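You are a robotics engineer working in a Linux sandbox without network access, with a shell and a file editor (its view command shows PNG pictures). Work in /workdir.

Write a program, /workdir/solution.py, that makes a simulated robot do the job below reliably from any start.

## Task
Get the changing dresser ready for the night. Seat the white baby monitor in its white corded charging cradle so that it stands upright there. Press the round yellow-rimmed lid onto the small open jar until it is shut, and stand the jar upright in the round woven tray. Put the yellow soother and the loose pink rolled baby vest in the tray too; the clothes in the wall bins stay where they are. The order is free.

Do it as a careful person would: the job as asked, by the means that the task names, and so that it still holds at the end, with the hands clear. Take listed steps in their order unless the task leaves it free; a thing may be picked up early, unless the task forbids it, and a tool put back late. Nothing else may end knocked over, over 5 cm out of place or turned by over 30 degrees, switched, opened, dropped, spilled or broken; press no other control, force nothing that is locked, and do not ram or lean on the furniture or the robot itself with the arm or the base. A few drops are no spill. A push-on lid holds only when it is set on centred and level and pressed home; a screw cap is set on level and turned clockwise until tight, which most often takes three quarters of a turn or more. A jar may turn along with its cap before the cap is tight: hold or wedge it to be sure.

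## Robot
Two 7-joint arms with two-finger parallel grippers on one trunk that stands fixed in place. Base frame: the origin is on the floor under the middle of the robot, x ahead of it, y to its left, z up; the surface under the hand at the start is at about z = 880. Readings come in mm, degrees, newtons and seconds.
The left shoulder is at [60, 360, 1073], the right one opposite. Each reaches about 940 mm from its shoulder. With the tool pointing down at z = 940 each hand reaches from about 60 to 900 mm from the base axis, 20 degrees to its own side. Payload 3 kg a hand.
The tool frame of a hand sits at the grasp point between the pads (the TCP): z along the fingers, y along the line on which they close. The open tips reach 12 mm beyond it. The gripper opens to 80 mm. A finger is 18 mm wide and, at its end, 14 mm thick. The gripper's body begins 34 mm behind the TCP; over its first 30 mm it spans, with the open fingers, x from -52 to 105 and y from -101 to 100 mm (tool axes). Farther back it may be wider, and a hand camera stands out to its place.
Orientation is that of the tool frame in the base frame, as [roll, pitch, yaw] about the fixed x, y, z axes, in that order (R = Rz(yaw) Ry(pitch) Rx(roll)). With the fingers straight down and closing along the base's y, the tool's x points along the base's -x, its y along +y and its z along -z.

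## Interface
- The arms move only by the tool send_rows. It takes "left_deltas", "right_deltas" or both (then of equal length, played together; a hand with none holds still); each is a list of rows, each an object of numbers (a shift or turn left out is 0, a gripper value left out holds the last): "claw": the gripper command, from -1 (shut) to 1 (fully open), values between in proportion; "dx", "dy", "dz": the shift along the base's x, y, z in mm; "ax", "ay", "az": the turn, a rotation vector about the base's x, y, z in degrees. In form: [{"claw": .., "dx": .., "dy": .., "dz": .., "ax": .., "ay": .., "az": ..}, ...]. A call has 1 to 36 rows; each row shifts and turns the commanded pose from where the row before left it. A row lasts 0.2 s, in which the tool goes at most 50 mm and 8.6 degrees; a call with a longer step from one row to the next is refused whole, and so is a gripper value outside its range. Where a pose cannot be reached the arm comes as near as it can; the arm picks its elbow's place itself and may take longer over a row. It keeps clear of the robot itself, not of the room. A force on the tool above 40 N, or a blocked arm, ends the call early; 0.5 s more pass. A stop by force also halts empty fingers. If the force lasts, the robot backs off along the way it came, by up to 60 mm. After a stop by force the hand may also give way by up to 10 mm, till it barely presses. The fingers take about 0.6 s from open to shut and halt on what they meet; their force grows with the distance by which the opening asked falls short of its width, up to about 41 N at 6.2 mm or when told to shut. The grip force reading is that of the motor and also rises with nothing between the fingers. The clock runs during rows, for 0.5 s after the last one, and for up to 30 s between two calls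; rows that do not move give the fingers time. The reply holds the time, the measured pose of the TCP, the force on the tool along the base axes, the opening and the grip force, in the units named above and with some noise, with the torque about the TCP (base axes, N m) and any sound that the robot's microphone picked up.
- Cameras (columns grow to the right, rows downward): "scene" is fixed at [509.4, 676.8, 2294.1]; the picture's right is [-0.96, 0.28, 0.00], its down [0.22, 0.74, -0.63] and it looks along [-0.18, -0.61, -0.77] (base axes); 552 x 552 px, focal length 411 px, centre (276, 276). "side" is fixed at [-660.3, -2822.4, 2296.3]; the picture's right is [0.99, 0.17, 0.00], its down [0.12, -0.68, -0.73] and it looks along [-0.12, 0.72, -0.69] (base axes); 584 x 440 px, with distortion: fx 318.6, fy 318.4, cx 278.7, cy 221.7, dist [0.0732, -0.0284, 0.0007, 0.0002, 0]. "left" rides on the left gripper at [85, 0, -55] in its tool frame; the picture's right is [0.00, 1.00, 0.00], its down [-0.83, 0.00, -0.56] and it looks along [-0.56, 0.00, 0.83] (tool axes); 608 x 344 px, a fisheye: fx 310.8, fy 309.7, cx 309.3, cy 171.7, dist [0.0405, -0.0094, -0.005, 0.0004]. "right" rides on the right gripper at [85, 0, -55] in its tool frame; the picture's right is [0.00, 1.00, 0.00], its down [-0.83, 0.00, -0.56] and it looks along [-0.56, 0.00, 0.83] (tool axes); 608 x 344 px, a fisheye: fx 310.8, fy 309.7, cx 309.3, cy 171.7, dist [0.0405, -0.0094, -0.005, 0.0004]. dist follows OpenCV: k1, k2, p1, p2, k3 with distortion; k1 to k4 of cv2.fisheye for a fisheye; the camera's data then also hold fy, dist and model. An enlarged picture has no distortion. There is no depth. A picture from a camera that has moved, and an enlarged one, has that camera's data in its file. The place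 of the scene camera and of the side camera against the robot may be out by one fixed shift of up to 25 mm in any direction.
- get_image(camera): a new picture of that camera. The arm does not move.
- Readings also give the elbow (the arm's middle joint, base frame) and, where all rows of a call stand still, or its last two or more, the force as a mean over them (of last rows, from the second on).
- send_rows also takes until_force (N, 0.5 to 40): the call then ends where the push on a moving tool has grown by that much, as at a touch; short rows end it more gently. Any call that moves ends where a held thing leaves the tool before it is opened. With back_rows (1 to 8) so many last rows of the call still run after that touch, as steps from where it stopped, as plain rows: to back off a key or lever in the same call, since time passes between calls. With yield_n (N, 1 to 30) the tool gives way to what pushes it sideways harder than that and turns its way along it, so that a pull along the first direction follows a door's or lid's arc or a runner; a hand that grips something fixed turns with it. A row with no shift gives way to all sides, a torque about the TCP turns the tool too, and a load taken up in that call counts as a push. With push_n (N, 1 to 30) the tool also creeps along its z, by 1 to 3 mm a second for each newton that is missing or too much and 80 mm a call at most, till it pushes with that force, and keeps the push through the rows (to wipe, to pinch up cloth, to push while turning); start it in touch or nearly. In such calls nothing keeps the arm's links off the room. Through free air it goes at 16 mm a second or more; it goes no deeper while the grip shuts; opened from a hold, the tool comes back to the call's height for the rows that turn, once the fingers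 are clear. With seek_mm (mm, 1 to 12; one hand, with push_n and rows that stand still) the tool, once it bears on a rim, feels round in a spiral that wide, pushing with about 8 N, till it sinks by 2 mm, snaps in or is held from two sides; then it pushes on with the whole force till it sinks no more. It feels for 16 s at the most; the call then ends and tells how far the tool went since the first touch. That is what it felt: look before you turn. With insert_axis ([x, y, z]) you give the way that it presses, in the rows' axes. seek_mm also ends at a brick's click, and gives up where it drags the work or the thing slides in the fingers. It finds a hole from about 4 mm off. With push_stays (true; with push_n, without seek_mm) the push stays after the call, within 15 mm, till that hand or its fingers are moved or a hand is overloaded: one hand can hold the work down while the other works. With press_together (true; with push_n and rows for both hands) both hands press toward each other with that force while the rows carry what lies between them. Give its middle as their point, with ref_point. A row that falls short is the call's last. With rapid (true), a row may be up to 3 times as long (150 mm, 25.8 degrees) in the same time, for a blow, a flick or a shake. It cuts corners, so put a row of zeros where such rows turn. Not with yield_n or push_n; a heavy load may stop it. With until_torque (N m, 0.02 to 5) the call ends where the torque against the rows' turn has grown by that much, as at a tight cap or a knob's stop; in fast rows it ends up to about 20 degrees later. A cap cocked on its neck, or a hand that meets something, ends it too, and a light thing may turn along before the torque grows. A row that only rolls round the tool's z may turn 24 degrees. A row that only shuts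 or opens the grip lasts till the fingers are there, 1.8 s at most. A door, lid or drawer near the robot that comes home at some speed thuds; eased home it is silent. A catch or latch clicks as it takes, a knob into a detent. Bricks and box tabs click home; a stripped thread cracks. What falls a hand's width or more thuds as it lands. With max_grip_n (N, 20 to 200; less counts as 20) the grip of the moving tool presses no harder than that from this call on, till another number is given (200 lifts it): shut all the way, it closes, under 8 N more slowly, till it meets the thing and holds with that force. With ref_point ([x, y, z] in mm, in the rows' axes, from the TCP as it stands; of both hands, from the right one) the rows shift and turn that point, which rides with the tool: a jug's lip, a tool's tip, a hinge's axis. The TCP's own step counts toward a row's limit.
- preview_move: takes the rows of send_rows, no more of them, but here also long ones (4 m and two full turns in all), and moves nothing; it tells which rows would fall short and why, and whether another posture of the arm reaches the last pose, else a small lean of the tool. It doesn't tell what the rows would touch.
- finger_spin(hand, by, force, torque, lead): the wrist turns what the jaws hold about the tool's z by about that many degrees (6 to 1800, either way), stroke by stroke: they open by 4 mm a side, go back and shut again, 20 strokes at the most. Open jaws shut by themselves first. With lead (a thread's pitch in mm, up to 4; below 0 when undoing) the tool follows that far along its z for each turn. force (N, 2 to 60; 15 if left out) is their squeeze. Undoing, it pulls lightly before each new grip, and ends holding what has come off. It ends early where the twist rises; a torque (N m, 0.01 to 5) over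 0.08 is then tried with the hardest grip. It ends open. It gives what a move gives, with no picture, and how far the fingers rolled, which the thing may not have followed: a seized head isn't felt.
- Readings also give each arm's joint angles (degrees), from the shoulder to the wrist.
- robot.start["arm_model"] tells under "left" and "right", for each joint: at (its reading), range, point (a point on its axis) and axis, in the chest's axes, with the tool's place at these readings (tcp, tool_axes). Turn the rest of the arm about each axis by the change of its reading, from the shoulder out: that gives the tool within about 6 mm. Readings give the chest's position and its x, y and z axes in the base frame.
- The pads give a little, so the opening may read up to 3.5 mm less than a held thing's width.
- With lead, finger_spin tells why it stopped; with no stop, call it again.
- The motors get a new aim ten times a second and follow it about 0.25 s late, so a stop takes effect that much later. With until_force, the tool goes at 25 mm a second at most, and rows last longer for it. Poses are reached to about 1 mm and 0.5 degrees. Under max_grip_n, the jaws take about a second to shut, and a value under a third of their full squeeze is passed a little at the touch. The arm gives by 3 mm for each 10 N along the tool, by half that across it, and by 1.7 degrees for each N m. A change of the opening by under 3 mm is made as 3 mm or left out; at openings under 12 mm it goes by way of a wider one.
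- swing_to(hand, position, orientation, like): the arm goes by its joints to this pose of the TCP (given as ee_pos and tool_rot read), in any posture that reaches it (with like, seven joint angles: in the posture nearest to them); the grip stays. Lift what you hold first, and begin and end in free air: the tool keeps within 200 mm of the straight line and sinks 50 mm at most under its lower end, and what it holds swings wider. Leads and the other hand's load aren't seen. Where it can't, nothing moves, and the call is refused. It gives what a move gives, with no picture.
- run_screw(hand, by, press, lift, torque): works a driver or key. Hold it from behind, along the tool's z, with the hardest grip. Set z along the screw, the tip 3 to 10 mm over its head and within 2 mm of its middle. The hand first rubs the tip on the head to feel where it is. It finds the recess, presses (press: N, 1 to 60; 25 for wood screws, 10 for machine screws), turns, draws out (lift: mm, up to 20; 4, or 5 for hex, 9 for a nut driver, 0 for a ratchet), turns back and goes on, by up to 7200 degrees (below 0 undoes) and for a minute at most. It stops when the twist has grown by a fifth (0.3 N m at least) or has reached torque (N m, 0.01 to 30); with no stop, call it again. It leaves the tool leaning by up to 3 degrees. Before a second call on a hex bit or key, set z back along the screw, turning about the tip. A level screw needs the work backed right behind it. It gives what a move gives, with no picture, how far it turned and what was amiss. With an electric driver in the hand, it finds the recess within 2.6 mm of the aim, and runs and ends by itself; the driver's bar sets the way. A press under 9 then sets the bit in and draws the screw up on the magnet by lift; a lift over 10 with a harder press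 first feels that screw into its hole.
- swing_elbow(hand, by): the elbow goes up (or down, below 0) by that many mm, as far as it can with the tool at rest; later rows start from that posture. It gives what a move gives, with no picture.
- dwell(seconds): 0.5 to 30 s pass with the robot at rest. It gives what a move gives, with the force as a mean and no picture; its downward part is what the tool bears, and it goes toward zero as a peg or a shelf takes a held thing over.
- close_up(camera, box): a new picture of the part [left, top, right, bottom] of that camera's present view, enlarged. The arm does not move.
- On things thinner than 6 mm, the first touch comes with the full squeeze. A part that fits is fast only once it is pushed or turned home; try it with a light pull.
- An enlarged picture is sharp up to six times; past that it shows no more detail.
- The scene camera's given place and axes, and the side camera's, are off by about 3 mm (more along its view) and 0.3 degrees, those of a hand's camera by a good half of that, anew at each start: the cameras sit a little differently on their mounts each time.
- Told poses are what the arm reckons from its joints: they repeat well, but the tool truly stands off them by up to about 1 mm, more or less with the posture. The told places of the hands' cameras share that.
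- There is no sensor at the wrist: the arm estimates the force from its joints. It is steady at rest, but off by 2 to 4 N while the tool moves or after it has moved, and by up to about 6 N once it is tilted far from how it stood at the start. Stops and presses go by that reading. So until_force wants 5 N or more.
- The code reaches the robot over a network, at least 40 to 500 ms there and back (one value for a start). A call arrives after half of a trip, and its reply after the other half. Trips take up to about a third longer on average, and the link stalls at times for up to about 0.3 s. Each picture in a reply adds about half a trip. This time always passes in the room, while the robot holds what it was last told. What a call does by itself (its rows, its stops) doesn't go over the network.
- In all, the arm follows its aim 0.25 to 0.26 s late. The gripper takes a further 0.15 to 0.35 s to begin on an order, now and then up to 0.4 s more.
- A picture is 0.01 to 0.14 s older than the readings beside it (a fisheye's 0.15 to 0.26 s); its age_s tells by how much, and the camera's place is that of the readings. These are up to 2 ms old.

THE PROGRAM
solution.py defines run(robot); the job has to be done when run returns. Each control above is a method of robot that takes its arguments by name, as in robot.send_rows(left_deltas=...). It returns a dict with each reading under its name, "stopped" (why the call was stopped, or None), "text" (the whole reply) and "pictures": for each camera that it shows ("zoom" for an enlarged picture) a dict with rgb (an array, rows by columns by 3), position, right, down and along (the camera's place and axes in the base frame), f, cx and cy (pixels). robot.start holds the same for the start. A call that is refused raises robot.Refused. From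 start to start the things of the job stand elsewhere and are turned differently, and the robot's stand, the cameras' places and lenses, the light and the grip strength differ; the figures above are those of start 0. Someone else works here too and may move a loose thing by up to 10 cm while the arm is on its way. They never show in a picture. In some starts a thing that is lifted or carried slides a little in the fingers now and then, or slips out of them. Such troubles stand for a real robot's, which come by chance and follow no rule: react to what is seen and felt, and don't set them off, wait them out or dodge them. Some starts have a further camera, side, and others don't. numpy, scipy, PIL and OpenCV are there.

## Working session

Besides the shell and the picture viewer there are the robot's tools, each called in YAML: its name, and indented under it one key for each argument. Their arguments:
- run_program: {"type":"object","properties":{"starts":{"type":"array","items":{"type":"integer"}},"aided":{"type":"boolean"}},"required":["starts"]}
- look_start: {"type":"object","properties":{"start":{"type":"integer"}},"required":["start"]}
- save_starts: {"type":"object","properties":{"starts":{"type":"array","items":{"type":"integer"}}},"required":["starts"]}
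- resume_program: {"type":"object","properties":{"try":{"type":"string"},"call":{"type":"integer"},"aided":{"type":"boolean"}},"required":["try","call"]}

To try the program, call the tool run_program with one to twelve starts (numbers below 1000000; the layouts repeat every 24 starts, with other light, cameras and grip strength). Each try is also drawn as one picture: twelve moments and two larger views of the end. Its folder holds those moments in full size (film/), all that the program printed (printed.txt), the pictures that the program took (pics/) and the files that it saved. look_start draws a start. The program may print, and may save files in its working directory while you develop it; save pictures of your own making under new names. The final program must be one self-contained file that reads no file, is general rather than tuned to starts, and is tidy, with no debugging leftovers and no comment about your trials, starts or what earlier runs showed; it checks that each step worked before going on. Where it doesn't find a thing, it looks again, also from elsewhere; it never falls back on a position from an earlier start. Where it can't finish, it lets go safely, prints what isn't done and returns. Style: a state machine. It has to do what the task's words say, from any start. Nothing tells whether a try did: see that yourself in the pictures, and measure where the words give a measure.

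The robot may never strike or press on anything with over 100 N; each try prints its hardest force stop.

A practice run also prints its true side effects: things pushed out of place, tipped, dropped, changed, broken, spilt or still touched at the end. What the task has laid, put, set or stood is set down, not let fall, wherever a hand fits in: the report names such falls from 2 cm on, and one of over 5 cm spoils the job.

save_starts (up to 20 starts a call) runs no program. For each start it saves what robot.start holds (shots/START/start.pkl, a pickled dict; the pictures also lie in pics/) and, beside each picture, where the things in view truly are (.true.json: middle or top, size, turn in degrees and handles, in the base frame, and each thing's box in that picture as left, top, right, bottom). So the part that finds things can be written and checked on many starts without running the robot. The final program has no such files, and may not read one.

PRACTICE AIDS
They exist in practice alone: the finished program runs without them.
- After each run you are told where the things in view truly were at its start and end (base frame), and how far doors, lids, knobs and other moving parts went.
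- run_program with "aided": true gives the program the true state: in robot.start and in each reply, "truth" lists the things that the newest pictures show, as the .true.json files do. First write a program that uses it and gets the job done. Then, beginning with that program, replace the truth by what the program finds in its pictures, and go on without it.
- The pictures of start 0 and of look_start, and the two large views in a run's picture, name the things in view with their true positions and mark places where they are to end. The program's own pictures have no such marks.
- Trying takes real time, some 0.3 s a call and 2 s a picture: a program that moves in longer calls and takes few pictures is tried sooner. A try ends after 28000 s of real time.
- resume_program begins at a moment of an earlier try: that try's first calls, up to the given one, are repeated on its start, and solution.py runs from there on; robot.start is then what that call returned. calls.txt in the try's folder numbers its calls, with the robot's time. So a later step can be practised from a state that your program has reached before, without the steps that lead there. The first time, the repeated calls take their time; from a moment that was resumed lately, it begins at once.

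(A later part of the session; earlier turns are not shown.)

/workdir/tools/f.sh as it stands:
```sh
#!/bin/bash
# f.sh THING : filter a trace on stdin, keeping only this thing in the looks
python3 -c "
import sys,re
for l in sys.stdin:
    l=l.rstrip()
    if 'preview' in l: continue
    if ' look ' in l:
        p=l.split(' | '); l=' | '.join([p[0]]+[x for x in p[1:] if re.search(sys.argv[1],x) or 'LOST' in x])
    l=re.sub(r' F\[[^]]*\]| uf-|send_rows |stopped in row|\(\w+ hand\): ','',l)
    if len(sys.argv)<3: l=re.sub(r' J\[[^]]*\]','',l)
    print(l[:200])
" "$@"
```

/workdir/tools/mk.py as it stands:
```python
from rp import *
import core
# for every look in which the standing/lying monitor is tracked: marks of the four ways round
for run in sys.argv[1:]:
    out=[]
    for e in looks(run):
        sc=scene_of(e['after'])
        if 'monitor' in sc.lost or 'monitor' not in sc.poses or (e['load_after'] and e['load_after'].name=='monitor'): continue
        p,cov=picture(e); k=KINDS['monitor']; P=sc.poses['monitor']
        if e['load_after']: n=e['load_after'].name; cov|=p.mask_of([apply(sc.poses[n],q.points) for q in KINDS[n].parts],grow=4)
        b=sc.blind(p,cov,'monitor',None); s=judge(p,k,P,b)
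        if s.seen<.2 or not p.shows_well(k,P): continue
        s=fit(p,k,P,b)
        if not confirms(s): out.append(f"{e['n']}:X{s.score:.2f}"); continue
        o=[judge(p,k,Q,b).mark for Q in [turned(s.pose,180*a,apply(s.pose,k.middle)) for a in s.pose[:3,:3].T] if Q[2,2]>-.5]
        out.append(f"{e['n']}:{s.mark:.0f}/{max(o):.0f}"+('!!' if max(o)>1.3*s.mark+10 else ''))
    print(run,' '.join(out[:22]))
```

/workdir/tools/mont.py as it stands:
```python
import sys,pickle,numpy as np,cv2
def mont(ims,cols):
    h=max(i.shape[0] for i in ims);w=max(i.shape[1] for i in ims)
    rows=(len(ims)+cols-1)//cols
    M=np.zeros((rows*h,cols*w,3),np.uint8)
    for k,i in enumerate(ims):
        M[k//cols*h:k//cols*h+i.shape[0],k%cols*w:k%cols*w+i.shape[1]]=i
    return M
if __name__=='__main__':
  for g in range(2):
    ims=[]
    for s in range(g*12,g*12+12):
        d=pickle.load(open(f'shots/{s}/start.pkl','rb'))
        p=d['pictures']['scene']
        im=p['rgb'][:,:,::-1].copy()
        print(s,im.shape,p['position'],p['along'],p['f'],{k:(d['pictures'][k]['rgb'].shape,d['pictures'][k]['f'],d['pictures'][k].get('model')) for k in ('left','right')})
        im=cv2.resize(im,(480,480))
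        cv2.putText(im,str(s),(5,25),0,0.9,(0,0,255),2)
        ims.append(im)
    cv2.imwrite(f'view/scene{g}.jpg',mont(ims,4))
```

run_program:
  starts: [74,78,80,81,84,90,100,101,102,103,104,105]
  aided: true

```text
start 74: the program ran to its end; ended at 365 s after 254 calls; force stops 0; side effects: none; picture: runs/014_start74/film.png
truly, at the start (base frame, mm): baby monitor middle [454.0, 183.0, 951.0], turned -137.0 degrees; monitor cradle seat top [703.0, 94.0, 908.0], turned -96.0 degrees; shaver charger middle [-1889.0, -2192.0, 875.0], turned 84.0 degrees; clay mask jar middle [567.0, 52.0, 905.0], turned 76.0 degrees; seagrass tray middle [641.0, -276.0, 904.0], turned 69.0 degrees; soother middle [360.0, -124.0, 895.0], turned -177.0 degrees; rolled baby vest middle [329.0, -323.0, 902.0], turned -175.0 degrees; lid middle [356.0, 70.0, 885.0], turned -6.0 degrees; week rack monday bin middle [738.0, -4.0, 1194.0], turned to -0.0 degrees (shut 0.0, open 48.0); week rack wednesday bin middle [711.0, -267.0, 1194.0], turned to -0.0 degrees (shut 0.0, open 48.0); rolled baby leggings middle [726.0, -296.0, 1178.0], turned -96.0 degrees; monitor cradle middle [703.0, 94.0, 910.0], turned -96.0 degrees; rolled baby vest middle [732.0, -241.0, 1178.0], turned -96.0 degrees; rolled baby leggings middle [753.0, -33.0, 1178.0], turned -96.0 degrees; week rack tuesday bin middle [724.0, -135.0, 1194.0], turned to -0.0 degrees (shut 0.0, open 48.0); rolled baby leggings middle [740.0, -165.0, 1178.0], turned -96.0 degrees
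truly, at the end (base frame, mm): baby monitor middle [705.0, 96.0, 979.0], turned -96.0 degrees; monitor cradle seat top [703.0, 94.0, 908.0], turned -96.0 degrees; shaver charger middle [-1889.0, -2192.0, 875.0], turned 84.0 degrees; clay mask jar middle [567.0, -245.0, 911.0], turned 36.0 degrees; seagrass tray middle [641.0, -276.0, 904.0], turned 69.0 degrees; soother middle [585.0, -332.0, 901.0], turned -156.0 degrees; rolled baby vest middle [664.0, -251.0, 908.0], turned -57.0 degrees; rolled used nappy middle [300.0, -689.0, 905.0], turned 24.0 degrees; rolled used nappy middle [390.0, -698.0, 905.0], turned -6.0 degrees; week rack friday bin middle [684.0, -529.0, 1194.0], turned to -0.0 degrees (shut 0.0, open 48.0)
truly, parts that move: week rack monday bin turns from 0 (shut) to 48 (open) degrees: -0 at the start, -0 to -0 on the way, -0 at the end; week rack wednesday bin turns from 0 (shut) to 48 (open) degrees: -0 at the start, -0 to -0 on the way, -0 at the end; week rack tuesday bin turns from 0 (shut) to 48 (open) degrees: -0 at the start, -0 to -0 on the way, -0 at the end; week rack friday bin turns from 0 (shut) to 48 (open) degrees: -0 at the start, -0 to -0 on the way, -0 at the end; changing dresser nappy drawer slides from 0 (shut) to 340 (open) mm: 0 at the start, 0 to 0 on the way, 0 at the end
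SABOTAGE monitor [443 172 965 -136 -55] [486 -57 928 -96 35]
dropped by let_go monitor
CARRY: the lid slipped from the fingers
tries {'dropped': 2, 'monitor': 2, 'lid': 2} pics 90 cpu 55

start 78: the program ran to its end; ended at 351 s after 253 calls; force stops 0; side effects: none; picture: runs/014_start78/film.png
truly, at the start (base frame, mm): baby monitor middle [600.0, 31.0, 951.0], turned -99.0 degrees; monitor cradle seat top [690.0, 108.0, 908.0], turned -94.0 degrees; shaver charger middle [-1840.0, -2246.0, 875.0], turned 86.0 degrees; clay mask jar middle [381.0, 182.0, 905.0], turned -12.0 degrees; seagrass tray middle [479.0, -431.0, 904.0], turned 1.0 degrees; soother middle [552.0, -49.0, 895.0], turned -134.0 degrees; rolled baby vest middle [457.0, -155.0, 902.0], turned 102.0 degrees; week rack thursday bin middle [697.0, -384.0, 1194.0], turned to -0.0 degrees (shut 0.0, open 48.0); rolled baby vest middle [718.0, -358.0, 1178.0], turned -94.0 degrees; week rack wednesday bin middle [707.0, -252.0, 1194.0], turned to -0.0 degrees (shut 0.0, open 48.0); rolled baby leggings middle [723.0, -281.0, 1178.0], turned -94.0 degrees; rolled baby leggings middle [713.0, -412.0, 1178.0], turned -94.0 degrees; rolled baby vest middle [728.0, -226.0, 1178.0], turned -94.0 degrees; week rack friday bin middle [687.0, -515.0, 1194.0], turned to -0.0 degrees (shut 0.0, open 48.0); lid middle [343.0, 75.0, 885.0], turned -4.0 degrees; rolled baby leggings middle [703.0, -544.0, 1178.0], turned -94.0 degrees
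truly, at the end (base frame, mm): baby monitor middle [688.0, 109.0, 979.0], turned -94.0 degrees; monitor cradle seat top [690.0, 108.0, 908.0], turned -94.0 degrees; shaver charger middle [-1840.0, -2246.0, 875.0], turned 86.0 degrees; clay mask jar middle [449.0, -357.0, 911.0], turned -42.0 degrees; seagrass tray middle [479.0, -431.0, 904.0], turned 1.0 degrees; soother middle [550.0, -397.0, 901.0], turned -114.0 degrees; rolled baby vest middle [505.0, -456.0, 908.0], turned 42.0 degrees; lid middle [449.0, -357.0, 934.0], turned -15.0 degrees; rolled used nappy middle [308.0, -685.0, 905.0], turned 26.0 degrees; rolled used nappy middle [398.0, -692.0, 905.0], turned -4.0 degrees; week rack friday bin middle [687.0, -515.0, 1194.0], turned to -0.0 degrees (shut 0.0, open 48.0)
truly, parts that move: week rack thursday bin turns from 0 (shut) to 48 (open) degrees: -0 at the start, -0 to -0 on the way, -0 at the end; week rack wednesday bin turns from 0 (shut) to 48 (open) degrees: -0 at the start, -0 to -0 on the way, -0 at the end; week rack friday bin turns from 0 (shut) to 48 (open) degrees: -0 at the start, -0 to -0 on the way, -0 at the end; week rack monday bin turns from 0 (shut) to 48 (open) degrees: -0 at the start, -0 to -0 on the way, -0 at the end; week rack tuesday bin turns from 0 (shut) to 48 (open) degrees: -0 at the start, -0 to -0 on the way, -0 at the end; changing dresser nappy drawer slides from 0 (shut) to 340 (open) mm: 0 at the start, 0 to 0 on the way, 0 at the end; week rack saturday bin turns from 0 (shut) to 48 (open) degrees: -0 at the start, -0 to -0 on the way, -0 at the end; changing dresser cream drawer slides from 0 (shut) to 340 (open) mm: 0 at the start, 0 to 0 on the way, 0 at the end
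SABOTAGE shut jar [380 182 927 105 42] [443 59 915 65 -48]
dropped shut jar
APPROACH: the shut jar has moved
tries {'dropped': 2, 'shut jar': 3} pics 84 cpu 40

start 80: the program ran to its end; ended at 167 s after 119 calls; force stops 0; side effects: none; picture: runs/014_start80/film.png
truly, at the start (base frame, mm): baby monitor middle [564.0, 180.0, 951.0], turned -36.0 degrees; monitor cradle seat top [657.0, 276.0, 908.0], turned -85.0 degrees; shaver charger middle [-1454.0, -2460.0, 875.0], turned 95.0 degrees; clay mask jar middle [310.0, 336.0, 905.0], turned 65.0 degrees; seagrass tray middle [681.0, -281.0, 904.0], turned 40.0 degrees; soother middle [363.0, -165.0, 895.0], turned 153.0 degrees; rolled baby vest middle [377.0, -290.0, 902.0], turned 148.0 degrees; week rack thursday bin middle [744.0, -208.0, 1194.0], turned to -0.0 degrees (shut 0.0, open 48.0); week rack monday bin middle [710.0, 186.0, 1194.0], turned to -0.0 degrees (shut 0.0, open 48.0); week rack wednesday bin middle [733.0, -77.0, 1194.0], turned to -0.0 degrees (shut 0.0, open 48.0); week rack friday bin middle [756.0, -340.0, 1194.0], turned to -0.0 degrees (shut 0.0, open 48.0); rolled baby leggings middle [753.0, -102.0, 1178.0], turned -85.0 degrees; rolled baby leggings middle [730.0, 161.0, 1178.0], turned -85.0 degrees; week rack tuesday bin middle [721.0, 55.0, 1194.0], turned to -0.0 degrees (shut 0.0, open 48.0); rolled baby leggings middle [777.0, -365.0, 1178.0], turned -85.0 degrees; rolled baby leggings middle [742.0, 29.0, 1178.0], turned -85.0 degrees
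truly, at the end (base frame, mm): baby monitor middle [655.0, 277.0, 979.0], turned -84.0 degrees; monitor cradle seat top [657.0, 276.0, 908.0], turned -85.0 degrees; shaver charger middle [-1454.0, -2460.0, 875.0], turned 95.0 degrees; clay mask jar middle [310.0, 336.0, 905.0], turned 65.0 degrees; seagrass tray middle [681.0, -281.0, 904.0], turned 40.0 degrees; soother middle [603.0, -280.0, 901.0], turned 156.0 degrees; rolled baby vest middle [681.0, -320.0, 908.0], turned -91.0 degrees; rolled used nappy middle [410.0, -569.0, 905.0], turned 35.0 degrees; rolled used nappy middle [500.0, -561.0, 905.0], turned 5.0 degrees
truly, parts that move: week rack thursday bin turns from 0 (shut) to 48 (open) degrees: -0 at the start, -0 to -0 on the way, -0 at the end; week rack monday bin turns from 0 (shut) to 48 (open) degrees: -0 at the start, -0 to -0 on the way, -0 at the end; week rack wednesday bin turns from 0 (shut) to 48 (open) degrees: -0 at the start, -0 to -0 on the way, -0 at the end; week rack friday bin turns from 0 (shut) to 48 (open) degrees: -0 at the start, -0 to -0 on the way, -0 at the end; week rack tuesday bin turns from 0 (shut) to 48 (open) degrees: -0 at the start, -0 to -0 on the way, -0 at the end; changing dresser nappy drawer slides from 0 (shut) to 340 (open) mm: 0 at the start, 0 to 0 on the way, 0 at the end; changing dresser cream drawer slides from 0 (shut) to 340 (open) mm: 0 at the start, 0 to 0 on the way, 0 at the end; week rack saturday bin turns from 0 (shut) to 48 (open) degrees: -0 at the start, -0 to -0 on the way, -0 at the end
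SABOTAGE soother [364 -166 903 -118 32] [485 -16 901 -78 -48]
APPROACH: the soother isn't where it was
dropped by let_go soother
tries {'dropped': 2} pics 41 cpu 23

start 81: the program ran to its end; ended at 290 s after 189 calls; force stops 0; side effects: soother tipped; picture: runs/014_start81/film.png
truly, at the start (base frame, mm): baby monitor middle [610.0, 113.0, 951.0], turned -49.0 degrees; monitor cradle seat top [703.0, 295.0, 908.0], turned -84.0 degrees; clay mask jar middle [359.0, 101.0, 905.0], turned -26.0 degrees; seagrass tray middle [722.0, -202.0, 904.0], turned -58.0 degrees; soother middle [534.0, 73.0, 895.0], turned -39.0 degrees; rolled baby vest middle [413.0, -114.0, 902.0], turned -105.0 degrees; lid middle [368.0, 200.0, 885.0], turned 6.0 degrees; week rack thursday bin middle [798.0, -188.0, 1194.0], turned to -0.0 degrees (shut 0.0, open 48.0); week rack wednesday bin middle [785.0, -56.0, 1194.0], turned to -0.0 degrees (shut 0.0, open 48.0); week rack monday bin middle [757.0, 206.0, 1194.0], turned to -0.0 degrees (shut 0.0, open 48.0); rolled baby leggings middle [806.0, -82.0, 1178.0], turned -84.0 degrees; rolled baby leggings middle [819.0, -213.0, 1178.0], turned -84.0 degrees; rolled baby leggings middle [778.0, 181.0, 1178.0], turned -84.0 degrees; week rack tuesday bin middle [771.0, 75.0, 1194.0], turned to -0.0 degrees (shut 0.0, open 48.0); rolled baby vest middle [800.0, -27.0, 1178.0], turned -84.0 degrees; rolled baby vest middle [786.0, 104.0, 1178.0], turned -84.0 degrees
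truly, at the end (base frame, mm): baby monitor middle [702.0, 295.0, 979.0], turned -84.0 degrees; monitor cradle seat top [703.0, 295.0, 908.0], turned -84.0 degrees; clay mask jar middle [649.0, -170.0, 911.0], turned -46.0 degrees; seagrass tray middle [722.0, -202.0, 904.0], turned -58.0 degrees; soother middle [479.0, -14.0, 893.0], turned -178.0 degrees; rolled baby vest middle [758.0, -199.0, 908.0], turned -104.0 degrees; rolled used nappy middle [470.0, -554.0, 905.0], turned 36.0 degrees
truly, parts that move: week rack thursday bin turns from 0 (shut) to 48 (open) degrees: -0 at the start, -0 to -0 on the way, -0 at the end; week rack wednesday bin turns from 0 (shut) to 48 (open) degrees: -0 at the start, -0 to -0 on the way, -0 at the end; week rack monday bin turns from 0 (shut) to 48 (open) degrees: -0 at the start, -0 to -0 on the way, -0 at the end; week rack tuesday bin turns from 0 (shut) to 48 (open) degrees: -0 at the start, -0 to -0 on the way, -0 at the end; changing dresser nappy drawer slides from 0 (shut) to 340 (open) mm: 0 at the start, 0 to 0 on the way, 0 at the end; week rack friday bin turns from 0 (shut) to 48 (open) degrees: -0 at the start, -0 to -0 on the way, -0 at the end; week rack saturday bin turns from 0 (shut) to 48 (open) degrees: -0 at the start, -0 to -0 on the way, -0 at the end
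SABOTAGE soother [533 72 903 50 32] [477 -7 901 -90 -48]
dropped soother
Not done: the soother isn't in the tray
tries {'dropped': 2, 'surveys': 3} pics 69 cpu 80

start 84: the program ran to its end; ended at 273 s after 201 calls; force stops 0; side effects: none; picture: runs/014_start84/film.png
truly, at the start (base frame, mm): baby monitor middle [566.0, 27.0, 951.0], turned -75.0 degrees; monitor cradle seat top [717.0, 171.0, 908.0], turned -89.0 degrees; shaver charger middle [-1593.0, -2399.0, 875.0], turned 91.0 degrees; clay mask jar middle [568.0, 173.0, 905.0], turned -109.0 degrees; seagrass tray middle [674.0, -316.0, 904.0], turned -160.0 degrees; soother middle [393.0, -69.0, 895.0], turned 100.0 degrees; rolled baby vest middle [348.0, -227.0, 902.0], turned 64.0 degrees; week rack thursday bin middle [768.0, -318.0, 1194.0], turned to -0.0 degrees (shut 0.0, open 48.0); week rack wednesday bin middle [766.0, -187.0, 1194.0], turned to -0.0 degrees (shut 0.0, open 48.0); rolled baby leggings middle [785.0, -214.0, 1178.0], turned -89.0 degrees; lid middle [374.0, 106.0, 885.0], turned 1.0 degrees; week rack friday bin middle [769.0, -450.0, 1194.0], turned to -0.0 degrees (shut 0.0, open 48.0); week rack monday bin middle [763.0, 77.0, 1194.0], turned to -0.0 degrees (shut 0.0, open 48.0); rolled baby leggings middle [781.0, 50.0, 1178.0], turned -89.0 degrees; rolled baby leggings middle [783.0, -82.0, 1178.0], turned -89.0 degrees; week rack tuesday bin middle [764.0, -55.0, 1194.0], turned to -0.0 degrees (shut 0.0, open 48.0)
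truly, at the end (base frame, mm): baby monitor middle [717.0, 172.0, 979.0], turned -89.0 degrees; monitor cradle seat top [717.0, 171.0, 908.0], turned -89.0 degrees; shaver charger middle [-1593.0, -2399.0, 875.0], turned 91.0 degrees; clay mask jar middle [594.0, -317.0, 911.0], turned -150.0 degrees; seagrass tray middle [674.0, -316.0, 904.0], turned -160.0 degrees; soother middle [643.0, -391.0, 901.0], turned 138.0 degrees; rolled baby vest middle [699.0, -343.0, 908.0], turned -95.0 degrees; rolled used nappy middle [407.0, -653.0, 905.0], turned 31.0 degrees; rolled used nappy middle [497.0, -652.0, 905.0], turned 1.0 degrees
truly, parts that move: week rack thursday bin turns from 0 (shut) to 48 (open) degrees: -0 at the start, -0 to -0 on the way, -0 at the end; week rack wednesday bin turns from 0 (shut) to 48 (open) degrees: -0 at the start, -0 to -0 on the way, -0 at the end; week rack friday bin turns from 0 (shut) to 48 (open) degrees: -0 at the start, -0 to -0 on the way, -0 at the end; week rack monday bin turns from 0 (shut) to 48 (open) degrees: -0 at the start, -0 to -0 on the way, -0 at the end; week rack tuesday bin turns from 0 (shut) to 48 (open) degrees: -0 at the start, -0 to -0 on the way, -0 at the end; changing dresser nappy drawer slides from 0 (shut) to 340 (open) mm: 0 at the start, 0 to 0 on the way, 0 at the end; week rack saturday bin turns from 0 (shut) to 48 (open) degrees: -0 at the start, -0 to -0 on the way, -0 at the end; week rack sunday bin turns from 0 (shut) to 48 (open) degrees: -0 at the start, -0 to -0 on the way, -0 at the end
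SABOTAGE monitor [566 26 977 15 45] [522 -19 897 -85 -45]
CARRY: the monitor can't be brought to its place
dropped by let_go monitor
tries {'dropped': 2} pics 73 cpu 33

start 90: the program ran to its end; ended at 461 s after 305 calls; force stops 0; side effects: none; picture: runs/014_start90/film.png
truly, at the start (base frame, mm): baby monitor middle [457.0, 197.0, 951.0], turned -33.0 degrees; monitor cradle seat top [685.0, 276.0, 908.0], turned -84.0 degrees; shaver charger middle [-1393.0, -2485.0, 875.0], turned 96.0 degrees; clay mask jar middle [418.0, 291.0, 905.0], turned 16.0 degrees; seagrass tray middle [710.0, -223.0, 904.0], turned 55.0 degrees; soother middle [394.0, 53.0, 895.0], turned 173.0 degrees; rolled baby vest middle [420.0, -247.0, 902.0], turned -35.0 degrees; week rack thursday bin middle [778.0, -207.0, 1194.0], turned to -0.0 degrees (shut 0.0, open 48.0); rolled baby leggings middle [799.0, -232.0, 1178.0], turned -84.0 degrees; week rack friday bin middle [792.0, -338.0, 1194.0], turned to -0.0 degrees (shut 0.0, open 48.0); rolled baby vest middle [794.0, -177.0, 1178.0], turned -84.0 degrees; rolled baby vest middle [807.0, -309.0, 1178.0], turned -84.0 degrees; week rack monday bin middle [739.0, 187.0, 1194.0], turned to -0.0 degrees (shut 0.0, open 48.0); rolled baby leggings middle [812.0, -364.0, 1178.0], turned -84.0 degrees; rolled baby leggings middle [786.0, -101.0, 1178.0], turned -84.0 degrees; week rack wednesday bin middle [765.0, -75.0, 1194.0], turned to -0.0 degrees (shut 0.0, open 48.0)
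truly, at the end (base frame, mm): baby monitor middle [457.0, 197.0, 951.0], turned -33.0 degrees; monitor cradle seat top [685.0, 276.0, 908.0], turned -84.0 degrees; shaver charger middle [-1393.0, -2485.0, 875.0], turned 96.0 degrees; clay mask jar middle [630.0, -224.0, 911.0], turned -23.0 degrees; seagrass tray middle [710.0, -223.0, 904.0], turned 55.0 degrees; soother middle [711.0, -301.0, 901.0], turned -149.0 degrees; rolled baby vest middle [736.0, -197.0, 908.0], turned -51.0 degrees; rolled used nappy middle [448.0, -571.0, 905.0], turned 36.0 degrees; rolled used nappy middle [538.0, -562.0, 905.0], turned 6.0 degrees
truly, parts that move: week rack thursday bin turns from 0 (shut) to 48 (open) degrees: -0 at the start, -0 to -0 on the way, -0 at the end; week rack friday bin turns from 0 (shut) to 48 (open) degrees: -0 at the start, -0 to -0 on the way, -0 at the end; week rack monday bin turns from 0 (shut) to 48 (open) degrees: -0 at the start, -0 to -0 on the way, -0 at the end; week rack wednesday bin turns from 0 (shut) to 48 (open) degrees: -0 at the start, -0 to -0 on the way, -0 at the end; week rack tuesday bin turns from 0 (shut) to 48 (open) degrees: -0 at the start, -0 to -0 on the way, -0 at the end; changing dresser nappy drawer slides from 0 (shut) to 340 (open) mm: 0 at the start, 0 to 0 on the way, 0 at the end; changing dresser cream drawer slides from 0 (shut) to 340 (open) mm: 0 at the start, 0 to 0 on the way, 0 at the end; week rack saturday bin turns from 0 (shut) to 48 (open) degrees: -0 at the start, -0 to -0 on the way, -0 at the end
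APPROACH: the monitor has moved
APPROACH: the monitor has moved
APPROACH: the monitor has moved
APPROACH: the monitor has moved
APPROACH: the monitor has moved
APPROACH: the monitor has moved
APPROACH: the monitor has moved
SABOTAGE shut jar [416 289 927 -75 42] [488 -0 915 -175 -48]
dropped shut jar
tries {'monitor': 7, 'setbacks': 7, 'dropped': 2, 'shut jar': 2} pics 90 cpu 72

start 100: the program ran to its end; ended at 275 s after 168 calls; force stops 0; side effects: none; picture: runs/014_start100/film.png
truly, at the start (base frame, mm): baby monitor middle [459.0, -15.0, 951.0], turned -48.0 degrees; monitor cradle seat top [682.0, 143.0, 908.0], turned -95.0 degrees; shaver charger middle [-1873.0, -2184.0, 875.0], turned 85.0 degrees; clay mask jar middle [362.0, 209.0, 905.0], turned 102.0 degrees; seagrass tray middle [517.0, -381.0, 904.0], turned 174.0 degrees; soother middle [346.0, 21.0, 895.0], turned 79.0 degrees; rolled baby vest middle [378.0, -168.0, 902.0], turned -83.0 degrees; week rack monday bin middle [718.0, 45.0, 1194.0], turned to -0.0 degrees (shut 0.0, open 48.0); week rack thursday bin middle [684.0, -349.0, 1194.0], turned to -0.0 degrees (shut 0.0, open 48.0); week rack friday bin middle [673.0, -481.0, 1194.0], turned to -0.0 degrees (shut 0.0, open 48.0); rolled baby leggings middle [711.0, -247.0, 1178.0], turned -95.0 degrees; week rack wednesday bin middle [696.0, -218.0, 1194.0], turned to -0.0 degrees (shut 0.0, open 48.0); rolled baby vest middle [716.0, -192.0, 1178.0], turned -95.0 degrees; week rack tuesday bin middle [707.0, -86.0, 1194.0], turned to -0.0 degrees (shut 0.0, open 48.0); monitor cradle middle [682.0, 143.0, 910.0], turned -95.0 degrees; monitor cradle plug middle [807.0, 222.0, 1000.0], turned -95.0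 degrees
truly, at the end (base frame, mm): baby monitor middle [680.0, 144.0, 979.0], turned -95.0 degrees; monitor cradle seat top [682.0, 143.0, 908.0], turned -95.0 degrees; shaver charger middle [-1873.0, -2184.0, 875.0], turned 85.0 degrees; clay mask jar middle [462.0, -328.0, 911.0], turned 62.0 degrees; seagrass tray middle [517.0, -381.0, 904.0], turned 174.0 degrees; soother middle [516.0, -460.0, 901.0], turned 59.0 degrees; rolled baby vest middle [542.0, -355.0, 908.0], turned -44.0 degrees; rolled used nappy middle [292.0, -646.0, 905.0], turned 25.0 degrees; lid middle [462.0, -328.0, 934.0], turned -24.0 degrees; rolled used nappy middle [382.0, -654.0, 905.0], turned -5.0 degrees; week rack saturday bin middle [661.0, -612.0, 1194.0], turned to -0.0 degrees (shut 0.0, open 48.0); stacking rings middle [661.0, -468.0, 1447.0], turned -95.0 degrees; blue ring middle [661.0, -468.0, 1404.0], turned -95.0 degrees
truly, parts that move: week rack monday bin turns from 0 (shut) to 48 (open) degrees: -0 at the start, -0 to -0 on the way, -0 at the end; week rack thursday bin turns from 0 (shut) to 48 (open) degrees: -0 at the start, -0 to -0 on the way, -0 at the end; week rack friday bin turns from 0 (shut) to 48 (open) degrees: -0 at the start, -0 to -0 on the way, -0 at the end; week rack wednesday bin turns from 0 (shut) to 48 (open) degrees: -0 at the start, -0 to -0 on the way, -0 at the end; week rack tuesday bin turns from 0 (shut) to 48 (open) degrees: -0 at the start, -0 to -0 on the way, -0 at the end; week rack saturday bin turns from 0 (shut) to 48 (open) degrees: -0 at the start, -0 to -0 on the way, -0 at the end; changing dresser nappy drawer slides from 0 (shut) to 340 (open) mm: 0 at the start, 0 to 0 on the way, 0 at the end; wipes warmer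 lid turns from 0 (shut) to 105 (open) degrees: -0 at the start, -0 to -0 on the way, -0 at the end
tries {} pics 60 cpu 23

start 101: the program ran to its end; ended at 356 s after 238 calls; force stops 0; side effects: none; picture: runs/014_start101/film.png
truly, at the start (base frame, mm): baby monitor middle [352.0, -145.0, 951.0], turned -112.0 degrees; monitor cradle seat top [757.0, 163.0, 908.0], turned -95.0 degrees; shaver charger middle [-1805.0, -2155.0, 875.0], turned 85.0 degrees; clay mask jar middle [650.0, 239.0, 905.0], turned -36.0 degrees; seagrass tray middle [663.0, -400.0, 904.0], turned 79.0 degrees; soother middle [494.0, 204.0, 895.0], turned -77.0 degrees; rolled baby vest middle [461.0, -117.0, 902.0], turned -98.0 degrees; week rack monday bin middle [794.0, 65.0, 1194.0], turned to -0.0 degrees (shut 0.0, open 48.0); rolled baby leggings middle [809.0, 36.0, 1178.0], turned -95.0 degrees; rolled baby vest middle [802.0, -40.0, 1178.0], turned -95.0 degrees; week rack tuesday bin middle [782.0, -66.0, 1194.0], turned to -0.0 degrees (shut 0.0, open 48.0); teddy bear middle [788.0, 150.0, 1503.0], turned -95.0 degrees; rolled baby leggings middle [797.0, -95.0, 1178.0], turned -95.0 degrees; monitor cradle plug middle [883.0, 242.0, 1000.0], turned -95.0 degrees; week rack wednesday bin middle [770.0, -197.0, 1194.0], turned to -0.0 degrees (shut 0.0, open 48.0); body lotion pump bottle middle [770.0, -49.0, 1468.0], turned -95.0 degrees
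truly, at the end (base frame, mm): baby monitor middle [757.0, 164.0, 979.0], turned -95.0 degrees; monitor cradle seat top [757.0, 163.0, 908.0], turned -95.0 degrees; shaver charger middle [-1805.0, -2155.0, 875.0], turned 85.0 degrees; clay mask jar middle [590.0, -368.0, 911.0], turned -77.0 degrees; seagrass tray middle [663.0, -400.0, 904.0], turned 79.0 degrees; soother middle [633.0, -472.0, 901.0], turned -16.0 degrees; rolled baby vest middle [691.0, -372.0, 908.0], turned 141.0 degrees; rolled used nappy middle [365.0, -625.0, 905.0], turned 25.0 degrees; rolled used nappy middle [454.0, -633.0, 905.0], turned -5.0 degrees
truly, parts that move: week rack monday bin turns from 0 (shut) to 48 (open) degrees: -0 at the start, -0 to -0 on the way, -0 at the end; week rack tuesday bin turns from 0 (shut) to 48 (open) degrees: -0 at the start, -0 to -0 on the way, -0 at the end; week rack wednesday bin turns from 0 (shut) to 48 (open) degrees: -0 at the start, -0 to -0 on the way, -0 at the end; changing dresser nappy drawer slides from 0 (shut) to 340 (open) mm: 0 at the start, 0 to 0 on the way, 0 at the end; week rack thursday bin turns from 0 (shut) to 48 (open) degrees: -0 at the start, -0 to -0 on the way, -0 at the end; week rack friday bin turns from 0 (shut) to 48 (open) degrees: -0 at the start, -0 to -0 on the way, -0 at the end; week rack saturday bin turns from 0 (shut) to 48 (open) degrees: -0 at the start, -0 to -0 on the way, -0 at the end; week rack sunday bin turns from 0 (shut) to 48 (open) degrees: -0 at the start, -0 to -0 on the way, -0 at the end
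CARRY: the soother slipped from the fingers
CARRY: the monitor can't be brought to its place
tries {'soother': 2, 'setbacks': 2, 'monitor': 2} pics 85 cpu 37

start 102: the program ran to its end; ended at 219 s after 172 calls; force stops 0; side effects: none; picture: runs/014_start102/film.png
truly, at the start (base frame, mm): baby monitor middle [600.0, 31.0, 951.0], turned -99.0 degrees; monitor cradle seat top [690.0, 108.0, 908.0], turned -94.0 degrees; shaver charger middle [-1839.0, -2246.0, 875.0], turned 86.0 degrees; clay mask jar middle [381.0, 182.0, 905.0], turned -12.0 degrees; seagrass tray middle [479.0, -431.0, 904.0], turned 1.0 degrees; soother middle [552.0, -48.0, 895.0], turned -134.0 degrees; rolled baby vest middle [457.0, -155.0, 902.0], turned 102.0 degrees; week rack thursday bin middle [697.0, -384.0, 1194.0], turned to -0.0 degrees (shut 0.0, open 48.0); week rack friday bin middle [687.0, -515.0, 1194.0], turned to -0.0 degrees (shut 0.0, open 48.0); rolled baby leggings middle [713.0, -412.0, 1178.0], turned -94.0 degrees; rolled baby vest middle [708.0, -489.0, 1178.0], turned -94.0 degrees; rolled baby vest middle [718.0, -357.0, 1178.0], turned -94.0 degrees; rolled baby leggings middle [703.0, -544.0, 1178.0], turned -94.0 degrees; rolled baby leggings middle [723.0, -281.0, 1178.0], turned -94.0 degrees; week rack wednesday bin middle [707.0, -252.0, 1194.0], turned to -0.0 degrees (shut 0.0, open 48.0); stacking rings middle [675.0, -502.0, 1447.0], turned -94.0 degrees
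truly, at the end (base frame, mm): baby monitor middle [689.0, 108.0, 979.0], turned -94.0 degrees; monitor cradle seat top [690.0, 108.0, 908.0], turned -94.0 degrees; shaver charger middle [-1839.0, -2246.0, 875.0], turned 86.0 degrees; clay mask jar middle [398.0, -430.0, 911.0], turned -71.0 degrees; seagrass tray middle [479.0, -431.0, 904.0], turned 1.0 degrees; soother middle [549.0, -399.0, 901.0], turned -114.0 degrees; rolled baby vest middle [503.0, -456.0, 908.0], turned 43.0 degrees; lid middle [398.0, -430.0, 934.0], turned -44.0 degrees; rolled used nappy middle [309.0, -685.0, 905.0], turned 26.0 degrees; rolled used nappy middle [398.0, -692.0, 905.0], turned -4.0 degrees; week rack friday bin middle [687.0, -515.0, 1194.0], turned to -0.0 degrees (shut 0.0, open 48.0)
truly, parts that move: week rack thursday bin turns from 0 (shut) to 48 (open) degrees: -0 at the start, -0 to -0 on the way, -0 at the end; week rack friday bin turns from 0 (shut) to 48 (open) degrees: -0 at the start, -0 to -0 on the way, -0 at the end; week rack wednesday bin turns from 0 (shut) to 48 (open) degrees: -0 at the start, -0 to -0 on the way, -0 at the end; week rack monday bin turns from 0 (shut) to 48 (open) degrees: -0 at the start, -0 to -0 on the way, -0 at the end; week rack tuesday bin turns from 0 (shut) to 48 (open) degrees: -0 at the start, -0 to -0 on the way, -0 at the end; changing dresser nappy drawer slides from 0 (shut) to 340 (open) mm: 0 at the start, 0 to 0 on the way, 0 at the end; week rack saturday bin turns from 0 (shut) to 48 (open) degrees: -0 at the start, -0 to -0 on the way, -0 at the end; changing dresser cream drawer slides from 0 (shut) to 340 (open) mm: 0 at the start, 0 to 0 on the way, 0 at the end
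tries {} pics 61 cpu 23

start 103: the program ran to its end; ended at 265 s after 180 calls; force stops 0; side effects: none; picture: runs/014_start103/film.png
truly, at the start (base frame, mm): baby monitor middle [511.0, -67.0, 951.0], turned 49.0 degrees; monitor cradle seat top [667.0, 124.0, 908.0], turned -92.0 degrees; shaver charger middle [-1760.0, -2336.0, 875.0], turned 88.0 degrees; clay mask jar middle [302.0, 233.0, 905.0], turned -83.0 degrees; seagrass tray middle [601.0, -373.0, 904.0], turned 114.0 degrees; soother middle [311.0, -107.0, 895.0], turned -73.0 degrees; rolled baby vest middle [264.0, -284.0, 902.0], turned -95.0 degrees; week rack thursday bin middle [695.0, -367.0, 1194.0], turned to -0.0 degrees (shut 0.0, open 48.0); week rack friday bin middle [690.0, -499.0, 1194.0], turned to -0.0 degrees (shut 0.0, open 48.0); rolled baby leggings middle [712.0, -395.0, 1178.0], turned -92.0 degrees; rolled baby vest middle [710.0, -472.0, 1178.0], turned -92.0 degrees; rolled baby vest middle [714.0, -340.0, 1178.0], turned -92.0 degrees; rolled baby leggings middle [708.0, -527.0, 1178.0], turned -92.0 degrees; rolled baby leggings middle [717.0, -263.0, 1178.0], turned -92.0 degrees; week rack monday bin middle [708.0, 29.0, 1194.0], turned to -0.0 degrees (shut 0.0, open 48.0); week rack wednesday bin middle [699.0, -235.0, 1194.0], turned to -0.0 degrees (shut 0.0, open 48.0)
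truly, at the end (base frame, mm): baby monitor middle [667.0, 125.0, 979.0], turned -92.0 degrees; monitor cradle seat top [667.0, 124.0, 908.0], turned -92.0 degrees; shaver charger middle [-1760.0, -2336.0, 875.0], turned 88.0 degrees; clay mask jar middle [518.0, -373.0, 911.0], turned -163.0 degrees; seagrass tray middle [601.0, -373.0, 904.0], turned 114.0 degrees; soother middle [597.0, -294.0, 901.0], turned 23.0 degrees; rolled baby vest middle [625.0, -346.0, 908.0], turned 145.0 degrees; rolled used nappy middle [319.0, -684.0, 905.0], turned 28.0 degrees; lid middle [518.0, -373.0, 934.0], turned -82.0 degrees; rolled used nappy middle [409.0, -687.0, 905.0], turned -2.0 degrees; week rack friday bin middle [690.0, -499.0, 1194.0], turned to -0.0 degrees (shut 0.0, open 48.0)
truly, parts that move: week rack thursday bin turns from 0 (shut) to 48 (open) degrees: -0 at the start, -0 to -0 on the way, -0 at the end; week rack friday bin turns from 0 (shut) to 48 (open) degrees: -0 at the start, -0 to -0 on the way, -0 at the end; week rack monday bin turns from 0 (shut) to 48 (open) degrees: -0 at the start, -0 to -0 on the way, -0 at the end; week rack wednesday bin turns from 0 (shut) to 48 (open) degrees: -0 at the start, -0 to -0 on the way, -0 at the end; week rack tuesday bin turns from 0 (shut) to 48 (open) degrees: -0 at the start, -0 to -0 on the way, -0 at the end; changing dresser nappy drawer slides from 0 (shut) to 340 (open) mm: 0 at the start, 0 to 0 on the way, 0 at the end; week rack saturday bin turns from 0 (shut) to 48 (open) degrees: -0 at the start, -0 to -0 on the way, -0 at the end; changing dresser cream drawer slides from 0 (shut) to 340 (open) mm: 0 at the start, 0 to 0 on the way, 0 at the end
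APPROACH: the soother has moved
tries {'soother': 2} pics 65 cpu 27

start 104: the program ran to its end; ended at 294 s after 204 calls; force stops 0; side effects: none; picture: runs/014_start104/film.png
truly, at the start (base frame, mm): baby monitor middle [564.0, 180.0, 951.0], turned -36.0 degrees; monitor cradle seat top [657.0, 276.0, 908.0], turned -85.0 degrees; shaver charger middle [-1454.0, -2460.0, 875.0], turned 95.0 degrees; clay mask jar middle [310.0, 336.0, 905.0], turned 65.0 degrees; seagrass tray middle [681.0, -281.0, 904.0], turned 40.0 degrees; soother middle [363.0, -165.0, 895.0], turned 153.0 degrees; rolled baby vest middle [377.0, -290.0, 902.0], turned 148.0 degrees; week rack monday bin middle [710.0, 186.0, 1194.0], turned to -0.0 degrees (shut 0.0, open 48.0); week rack tuesday bin middle [721.0, 55.0, 1194.0], turned to -0.0 degrees (shut 0.0, open 48.0); lid middle [320.0, 186.0, 885.0], turned 5.0 degrees; week rack thursday bin middle [744.0, -208.0, 1194.0], turned to -0.0 degrees (shut 0.0, open 48.0); week rack wednesday bin middle [733.0, -77.0, 1194.0], turned to -0.0 degrees (shut 0.0, open 48.0); monitor cradle middle [657.0, 276.0, 910.0], turned -85.0 degrees; week rack friday bin middle [756.0, -340.0, 1194.0], turned to -0.0 degrees (shut 0.0, open 48.0); monitor cradle plug middle [766.0, 376.0, 1000.0], turned -85.0 degrees; monitor cradle cord middle [733.0, 349.0, 904.0]
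truly, at the end (base frame, mm): baby monitor middle [657.0, 278.0, 979.0], turned -85.0 degrees; monitor cradle seat top [657.0, 276.0, 908.0], turned -85.0 degrees; shaver charger middle [-1454.0, -2460.0, 875.0], turned 95.0 degrees; clay mask jar middle [623.0, -226.0, 911.0], turned 166.0 degrees; seagrass tray middle [681.0, -281.0, 904.0], turned 40.0 degrees; soother middle [603.0, -280.0, 901.0], turned 155.0 degrees; rolled baby vest middle [682.0, -321.0, 908.0], turned -91.0 degrees; rolled used nappy middle [410.0, -569.0, 905.0], turned 35.0 degrees; rolled used nappy middle [500.0, -561.0, 905.0], turned 5.0 degrees
truly, parts that move: week rack monday bin turns from 0 (shut) to 48 (open) degrees: -0 at the start, -0 to -0 on the way, -0 at the end; week rack tuesday bin turns from 0 (shut) to 48 (open) degrees: -0 at the start, -0 to -0 on the way, -0 at the end; week rack thursday bin turns from 0 (shut) to 48 (open) degrees: -0 at the start, -0 to -0 on the way, -0 at the end; week rack wednesday bin turns from 0 (shut) to 48 (open) degrees: -0 at the start, -0 to -0 on the way, -0 at the end; week rack friday bin turns from 0 (shut) to 48 (open) degrees: -0 at the start, -0 to -0 on the way, -0 at the end; changing dresser nappy drawer slides from 0 (shut) to 340 (open) mm: 0 at the start, 0 to 0 on the way, 0 at the end; changing dresser cream drawer slides from 0 (shut) to 340 (open) mm: 0 at the start, 0 to 0 on the way, 0 at the end; week rack saturday bin turns from 0 (shut) to 48 (open) degrees: -0 at the start, -0 to -0 on the way, -0 at the end
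APPROACH: the vest has moved
tries {'vest': 2} pics 72 cpu 40

start 105: the program ran to its end; ended at 261 s after 175 calls; force stops 0; side effects: none; picture: runs/014_start105/film.png
truly, at the start (base frame, mm): baby monitor middle [610.0, 113.0, 951.0], turned -49.0 degrees; monitor cradle seat top [703.0, 295.0, 908.0], turned -84.0 degrees; clay mask jar middle [359.0, 101.0, 905.0], turned -26.0 degrees; seagrass tray middle [722.0, -202.0, 904.0], turned -58.0 degrees; soother middle [534.0, 73.0, 895.0], turned -39.0 degrees; rolled baby vest middle [413.0, -114.0, 902.0], turned -105.0 degrees; week rack thursday bin middle [798.0, -188.0, 1194.0], turned to -0.0 degrees (shut 0.0, open 48.0); week rack monday bin middle [757.0, 206.0, 1194.0], turned to -0.0 degrees (shut 0.0, open 48.0); week rack friday bin middle [812.0, -319.0, 1194.0], turned to -0.0 degrees (shut 0.0, open 48.0); rolled baby leggings middle [819.0, -213.0, 1178.0], turned -84.0 degrees; rolled baby vest middle [827.0, -290.0, 1178.0], turned -84.0 degrees; rolled baby vest middle [814.0, -158.0, 1178.0], turned -84.0 degrees; rolled baby leggings middle [778.0, 181.0, 1178.0], turned -84.0 degrees; rolled baby leggings middle [833.0, -344.0, 1178.0], turned -84.0 degrees; week rack wednesday bin middle [785.0, -56.0, 1194.0], turned to -0.0 degrees (shut 0.0, open 48.0); stacking rings middle [798.0, -308.0, 1447.0], turned -84.0 degrees
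truly, at the end (base frame, mm): baby monitor middle [700.0, 295.0, 979.0], turned -84.0 degrees; monitor cradle seat top [703.0, 295.0, 908.0], turned -84.0 degrees; clay mask jar middle [642.0, -203.0, 911.0], turned -126.0 degrees; seagrass tray middle [722.0, -202.0, 904.0], turned -58.0 degrees; soother middle [690.0, -276.0, 901.0], turned -21.0 degrees; rolled baby vest middle [722.0, -202.0, 908.0], turned 94.0 degrees; rolled used nappy middle [470.0, -554.0, 905.0], turned 36.0 degrees
truly, parts that move: week rack thursday bin turns from 0 (shut) to 48 (open) degrees: -0 at the start, -0 to -0 on the way, -0 at the end; week rack monday bin turns from 0 (shut) to 48 (open) degrees: -0 at the start, -0 to -0 on the way, -0 at the end; week rack friday bin turns from 0 (shut) to 48 (open) degrees: -0 at the start, -0 to -0 on the way, -0 at the end; week rack wednesday bin turns from 0 (shut) to 48 (open) degrees: -0 at the start, -0 to -0 on the way, -0 at the end; week rack tuesday bin turns from 0 (shut) to 48 (open) degrees: -0 at the start, -0 to -0 on the way, -0 at the end; changing dresser nappy drawer slides from 0 (shut) to 340 (open) mm: 0 at the start, 0 to 0 on the way, 0 at the end; changing dresser cream drawer slides from 0 (shut) to 340 (open) mm: 0 at the start, 0 to 0 on the way, 0 at the end
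tries {} pics 62 cpu 33
```

```bash
cd /workdir; cat runs/014_start90/trace.txt | tools/f.sh monito | head -40; echo == 81; sed -n '/dropped soo/,$p' runs/014_start81/trace.txt | tools/f.sh soothe | grep -v "^  #[0-9]* t" | head -20
```

```text
  #0 look l | tray LOST | monito s0.51v0.3 LOST | jar s0.17v0.7 LOST | lid s0.07v1.0 LOST | vest LOST
  #0 look r | monito LOST | jar LOST | lid LOST | soothe s0.01v1.0 LOST | vest LOST
SURVEY
  #2 t5 r n12 [250.1 -469.7 1229.5 0.0 -0.0] w80.0 g0.0
  #4 t8 l n8 [318.8 208.7 1220.5 5.5 -8.1] w80.0 g0.1
  #5 look l | tray s0.02v0.6 LOST | monito s0.51v1.0 @[443 201 936]y-64 e[-14.2 3.7] | vest s0.19v1.0 LOST
  #7 t12 l n9 [249.9 469.6 1229.9 0.2 0.0] w80.0 g0.0
  #9 t15 r n9 [358.3 -188.8 1219.8 5.6 -8.1] w80.0 g0.0
  #10 look r | monito s0.88v0.9 @[456 196 936]y57 e[-0.5 -0.8]
CHOOSE
  MOVE monitor left cost 6.2 w34 [450 201 976 -33 30] -> [683 283 1004 -84 30]  cpu0.3
APPROACH
  #12 t19 r n9 [250.3 -470.2 1230.2 0.1 -0.2] w80.0 g0.0
  #14 t22 l n10 [420.3 219.8 1035.7 -33.0 30.0] w67.9 g0.0
  #15 look l | monito s0.95v1.0 e[0.5 -0.7] | soothe s0.54v0.8 LOST
!! APPROACH: the monitor has moved
RECOVER
  #16 t24 l n2 [420.3 219.9 1035.6 -33.0 30.0] w67.9 g0.1
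SURVEY
  #18 t27 l n10 [318.9 207.9 1221.5 5.9 -8.0] w80.0 g0.0
  #19 look l | tray s0.02v0.7 LOST | monito s0.80v1.0 e[0.5 -0.7] | vest s0.16v1.0 LOST
  #21 t31 l n9 [250.4 470.3 1229.0 -0.2 -0.0] w80.0 g0.1
  #23 t34 r n9 [358.9 -188.4 1219.5 5.8 -7.7] w80.0 g0.0
  #24 look r | monito s0.34v0.9 e[-0.9 -1.3]
CHOOSE
  MOVE monitor left cost 6.1 w34 [449 200 976 -34 30] -> [683 283 1004 -84 30]  cpu0.3
APPROACH
  #26 t38 r n9 [249.1 -470.8 1230.0 -0.2 -0.0] w80.0 g0.0
  #28 t41 l n10 [419.9 219.5 1037.8 -33.6 30.1] w67.9 g0.1
  #29 look l | monito s0.95v1.0 e[0.6 -0.8] | soothe s0.67v0.8 LOST
!! APPROACH: the monitor has moved
RECOVER
  #30 t43 l n2 [419.8 219.7 1037.8 -33.5 30.1] w67.9 g0.0
SURVEY
  #32 t46 l n10 [318.8 209.4 1219.6 5.6 -8.1] w80.0 g0.0
  #33 look l | tray s0.02v0.6 LOST | monito s0.80v1.0 e[0.6 -0.8] | vest s0.18v1.0 LOST
  #35 t49 l n8 [250.0 470.0 1230.0 -0.1 0.1] w80.0 g0.1
  #37 t52 r n9 [358.2 -188.4 1220.4 5.7 -8.0] w80.0 g0.0
  #38 look r | monito s0.34v0.9 e[-1.0 -1.2]
CHOOSE
== 81
!! dropped soother
SURVEY
  #51 look r | soothe s0.55v0.4 LOST
  #56 look l | soothe s0.82v1.0 tilt113 e[-1.9 -2.5]T111
CHOOSE
  MOVE monitor left cost 3.7 w34 [605 117 976 -48 30] -> [700 301 1004 -84 30]  cpu0.3
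APPROACH
  #59 look l | soothe s0.82v1.0 tilt113 e[-1.0 -0.3]T111
  #61 look l | soothe s0.83v1.0 tilt113 e[-1.1 -1.2]T111
  #63 look l | soothe s0.89v0.8 tilt113 e[-1.1 -1.2]T111
GRASP
  #67 look l | soothe s0.86v1.0 tilt113 e[-1.3 -1.9]T111
CARRY
  #70 look l
  #72 look l
  #74 look l
  #76 look l
  #78 look l
  #80 look l
SET_DOWN
```

```bash
cd /workdir/tools; OMP_NUM_THREADS=1 timeout 200 python3 mk.py 14.90; OMP_NUM_THREADS=1 timeout 100 python3 rp.py 14.90 5 10 15 19 24 29 -z monitor 2.0;  sed -n '/dropped soo/,$p' ../runs/014_start81/trace.txt | ./f.sh soothe | grep -v "^  #[0-9]* t" | tail -14
```

```text
14.90 5:X0.51 10:58/0 15:1706/1104 19:125/165 24:51/0 29:1702/1091 33:132/170 38:57/0 43:1666/1089 47:129/172 52:59/0 57:1688/1081 61:140/174 67:50/0 72:1660/1099 76:137/171 81:62/0 86:1708/1109 90:149/174 96:54/0 101:1695/1100 105:139/174
  #178 look l
SURVEY
  #181 look l | soothe s0.82v1.0 tilt113 e[-1.2 -1.7]T111
CHOOSE
SURVEY
  #184 look l | soothe s0.85v1.0 tilt113 e[-1.2 -1.7]T111
CHOOSE
SURVEY
  #187 look l | soothe s0.82v1.0 tilt113 e[-1.2 -1.7]T111
CHOOSE
FINISH
!! Not done: the soother isn't in the tray
camera errors ['[-0.2 0.4 1.4]', '[-0.4 3.7 -3.1]']
!! tries {'dropped': 2, 'surveys': 3} pics 69 cpu 80
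```

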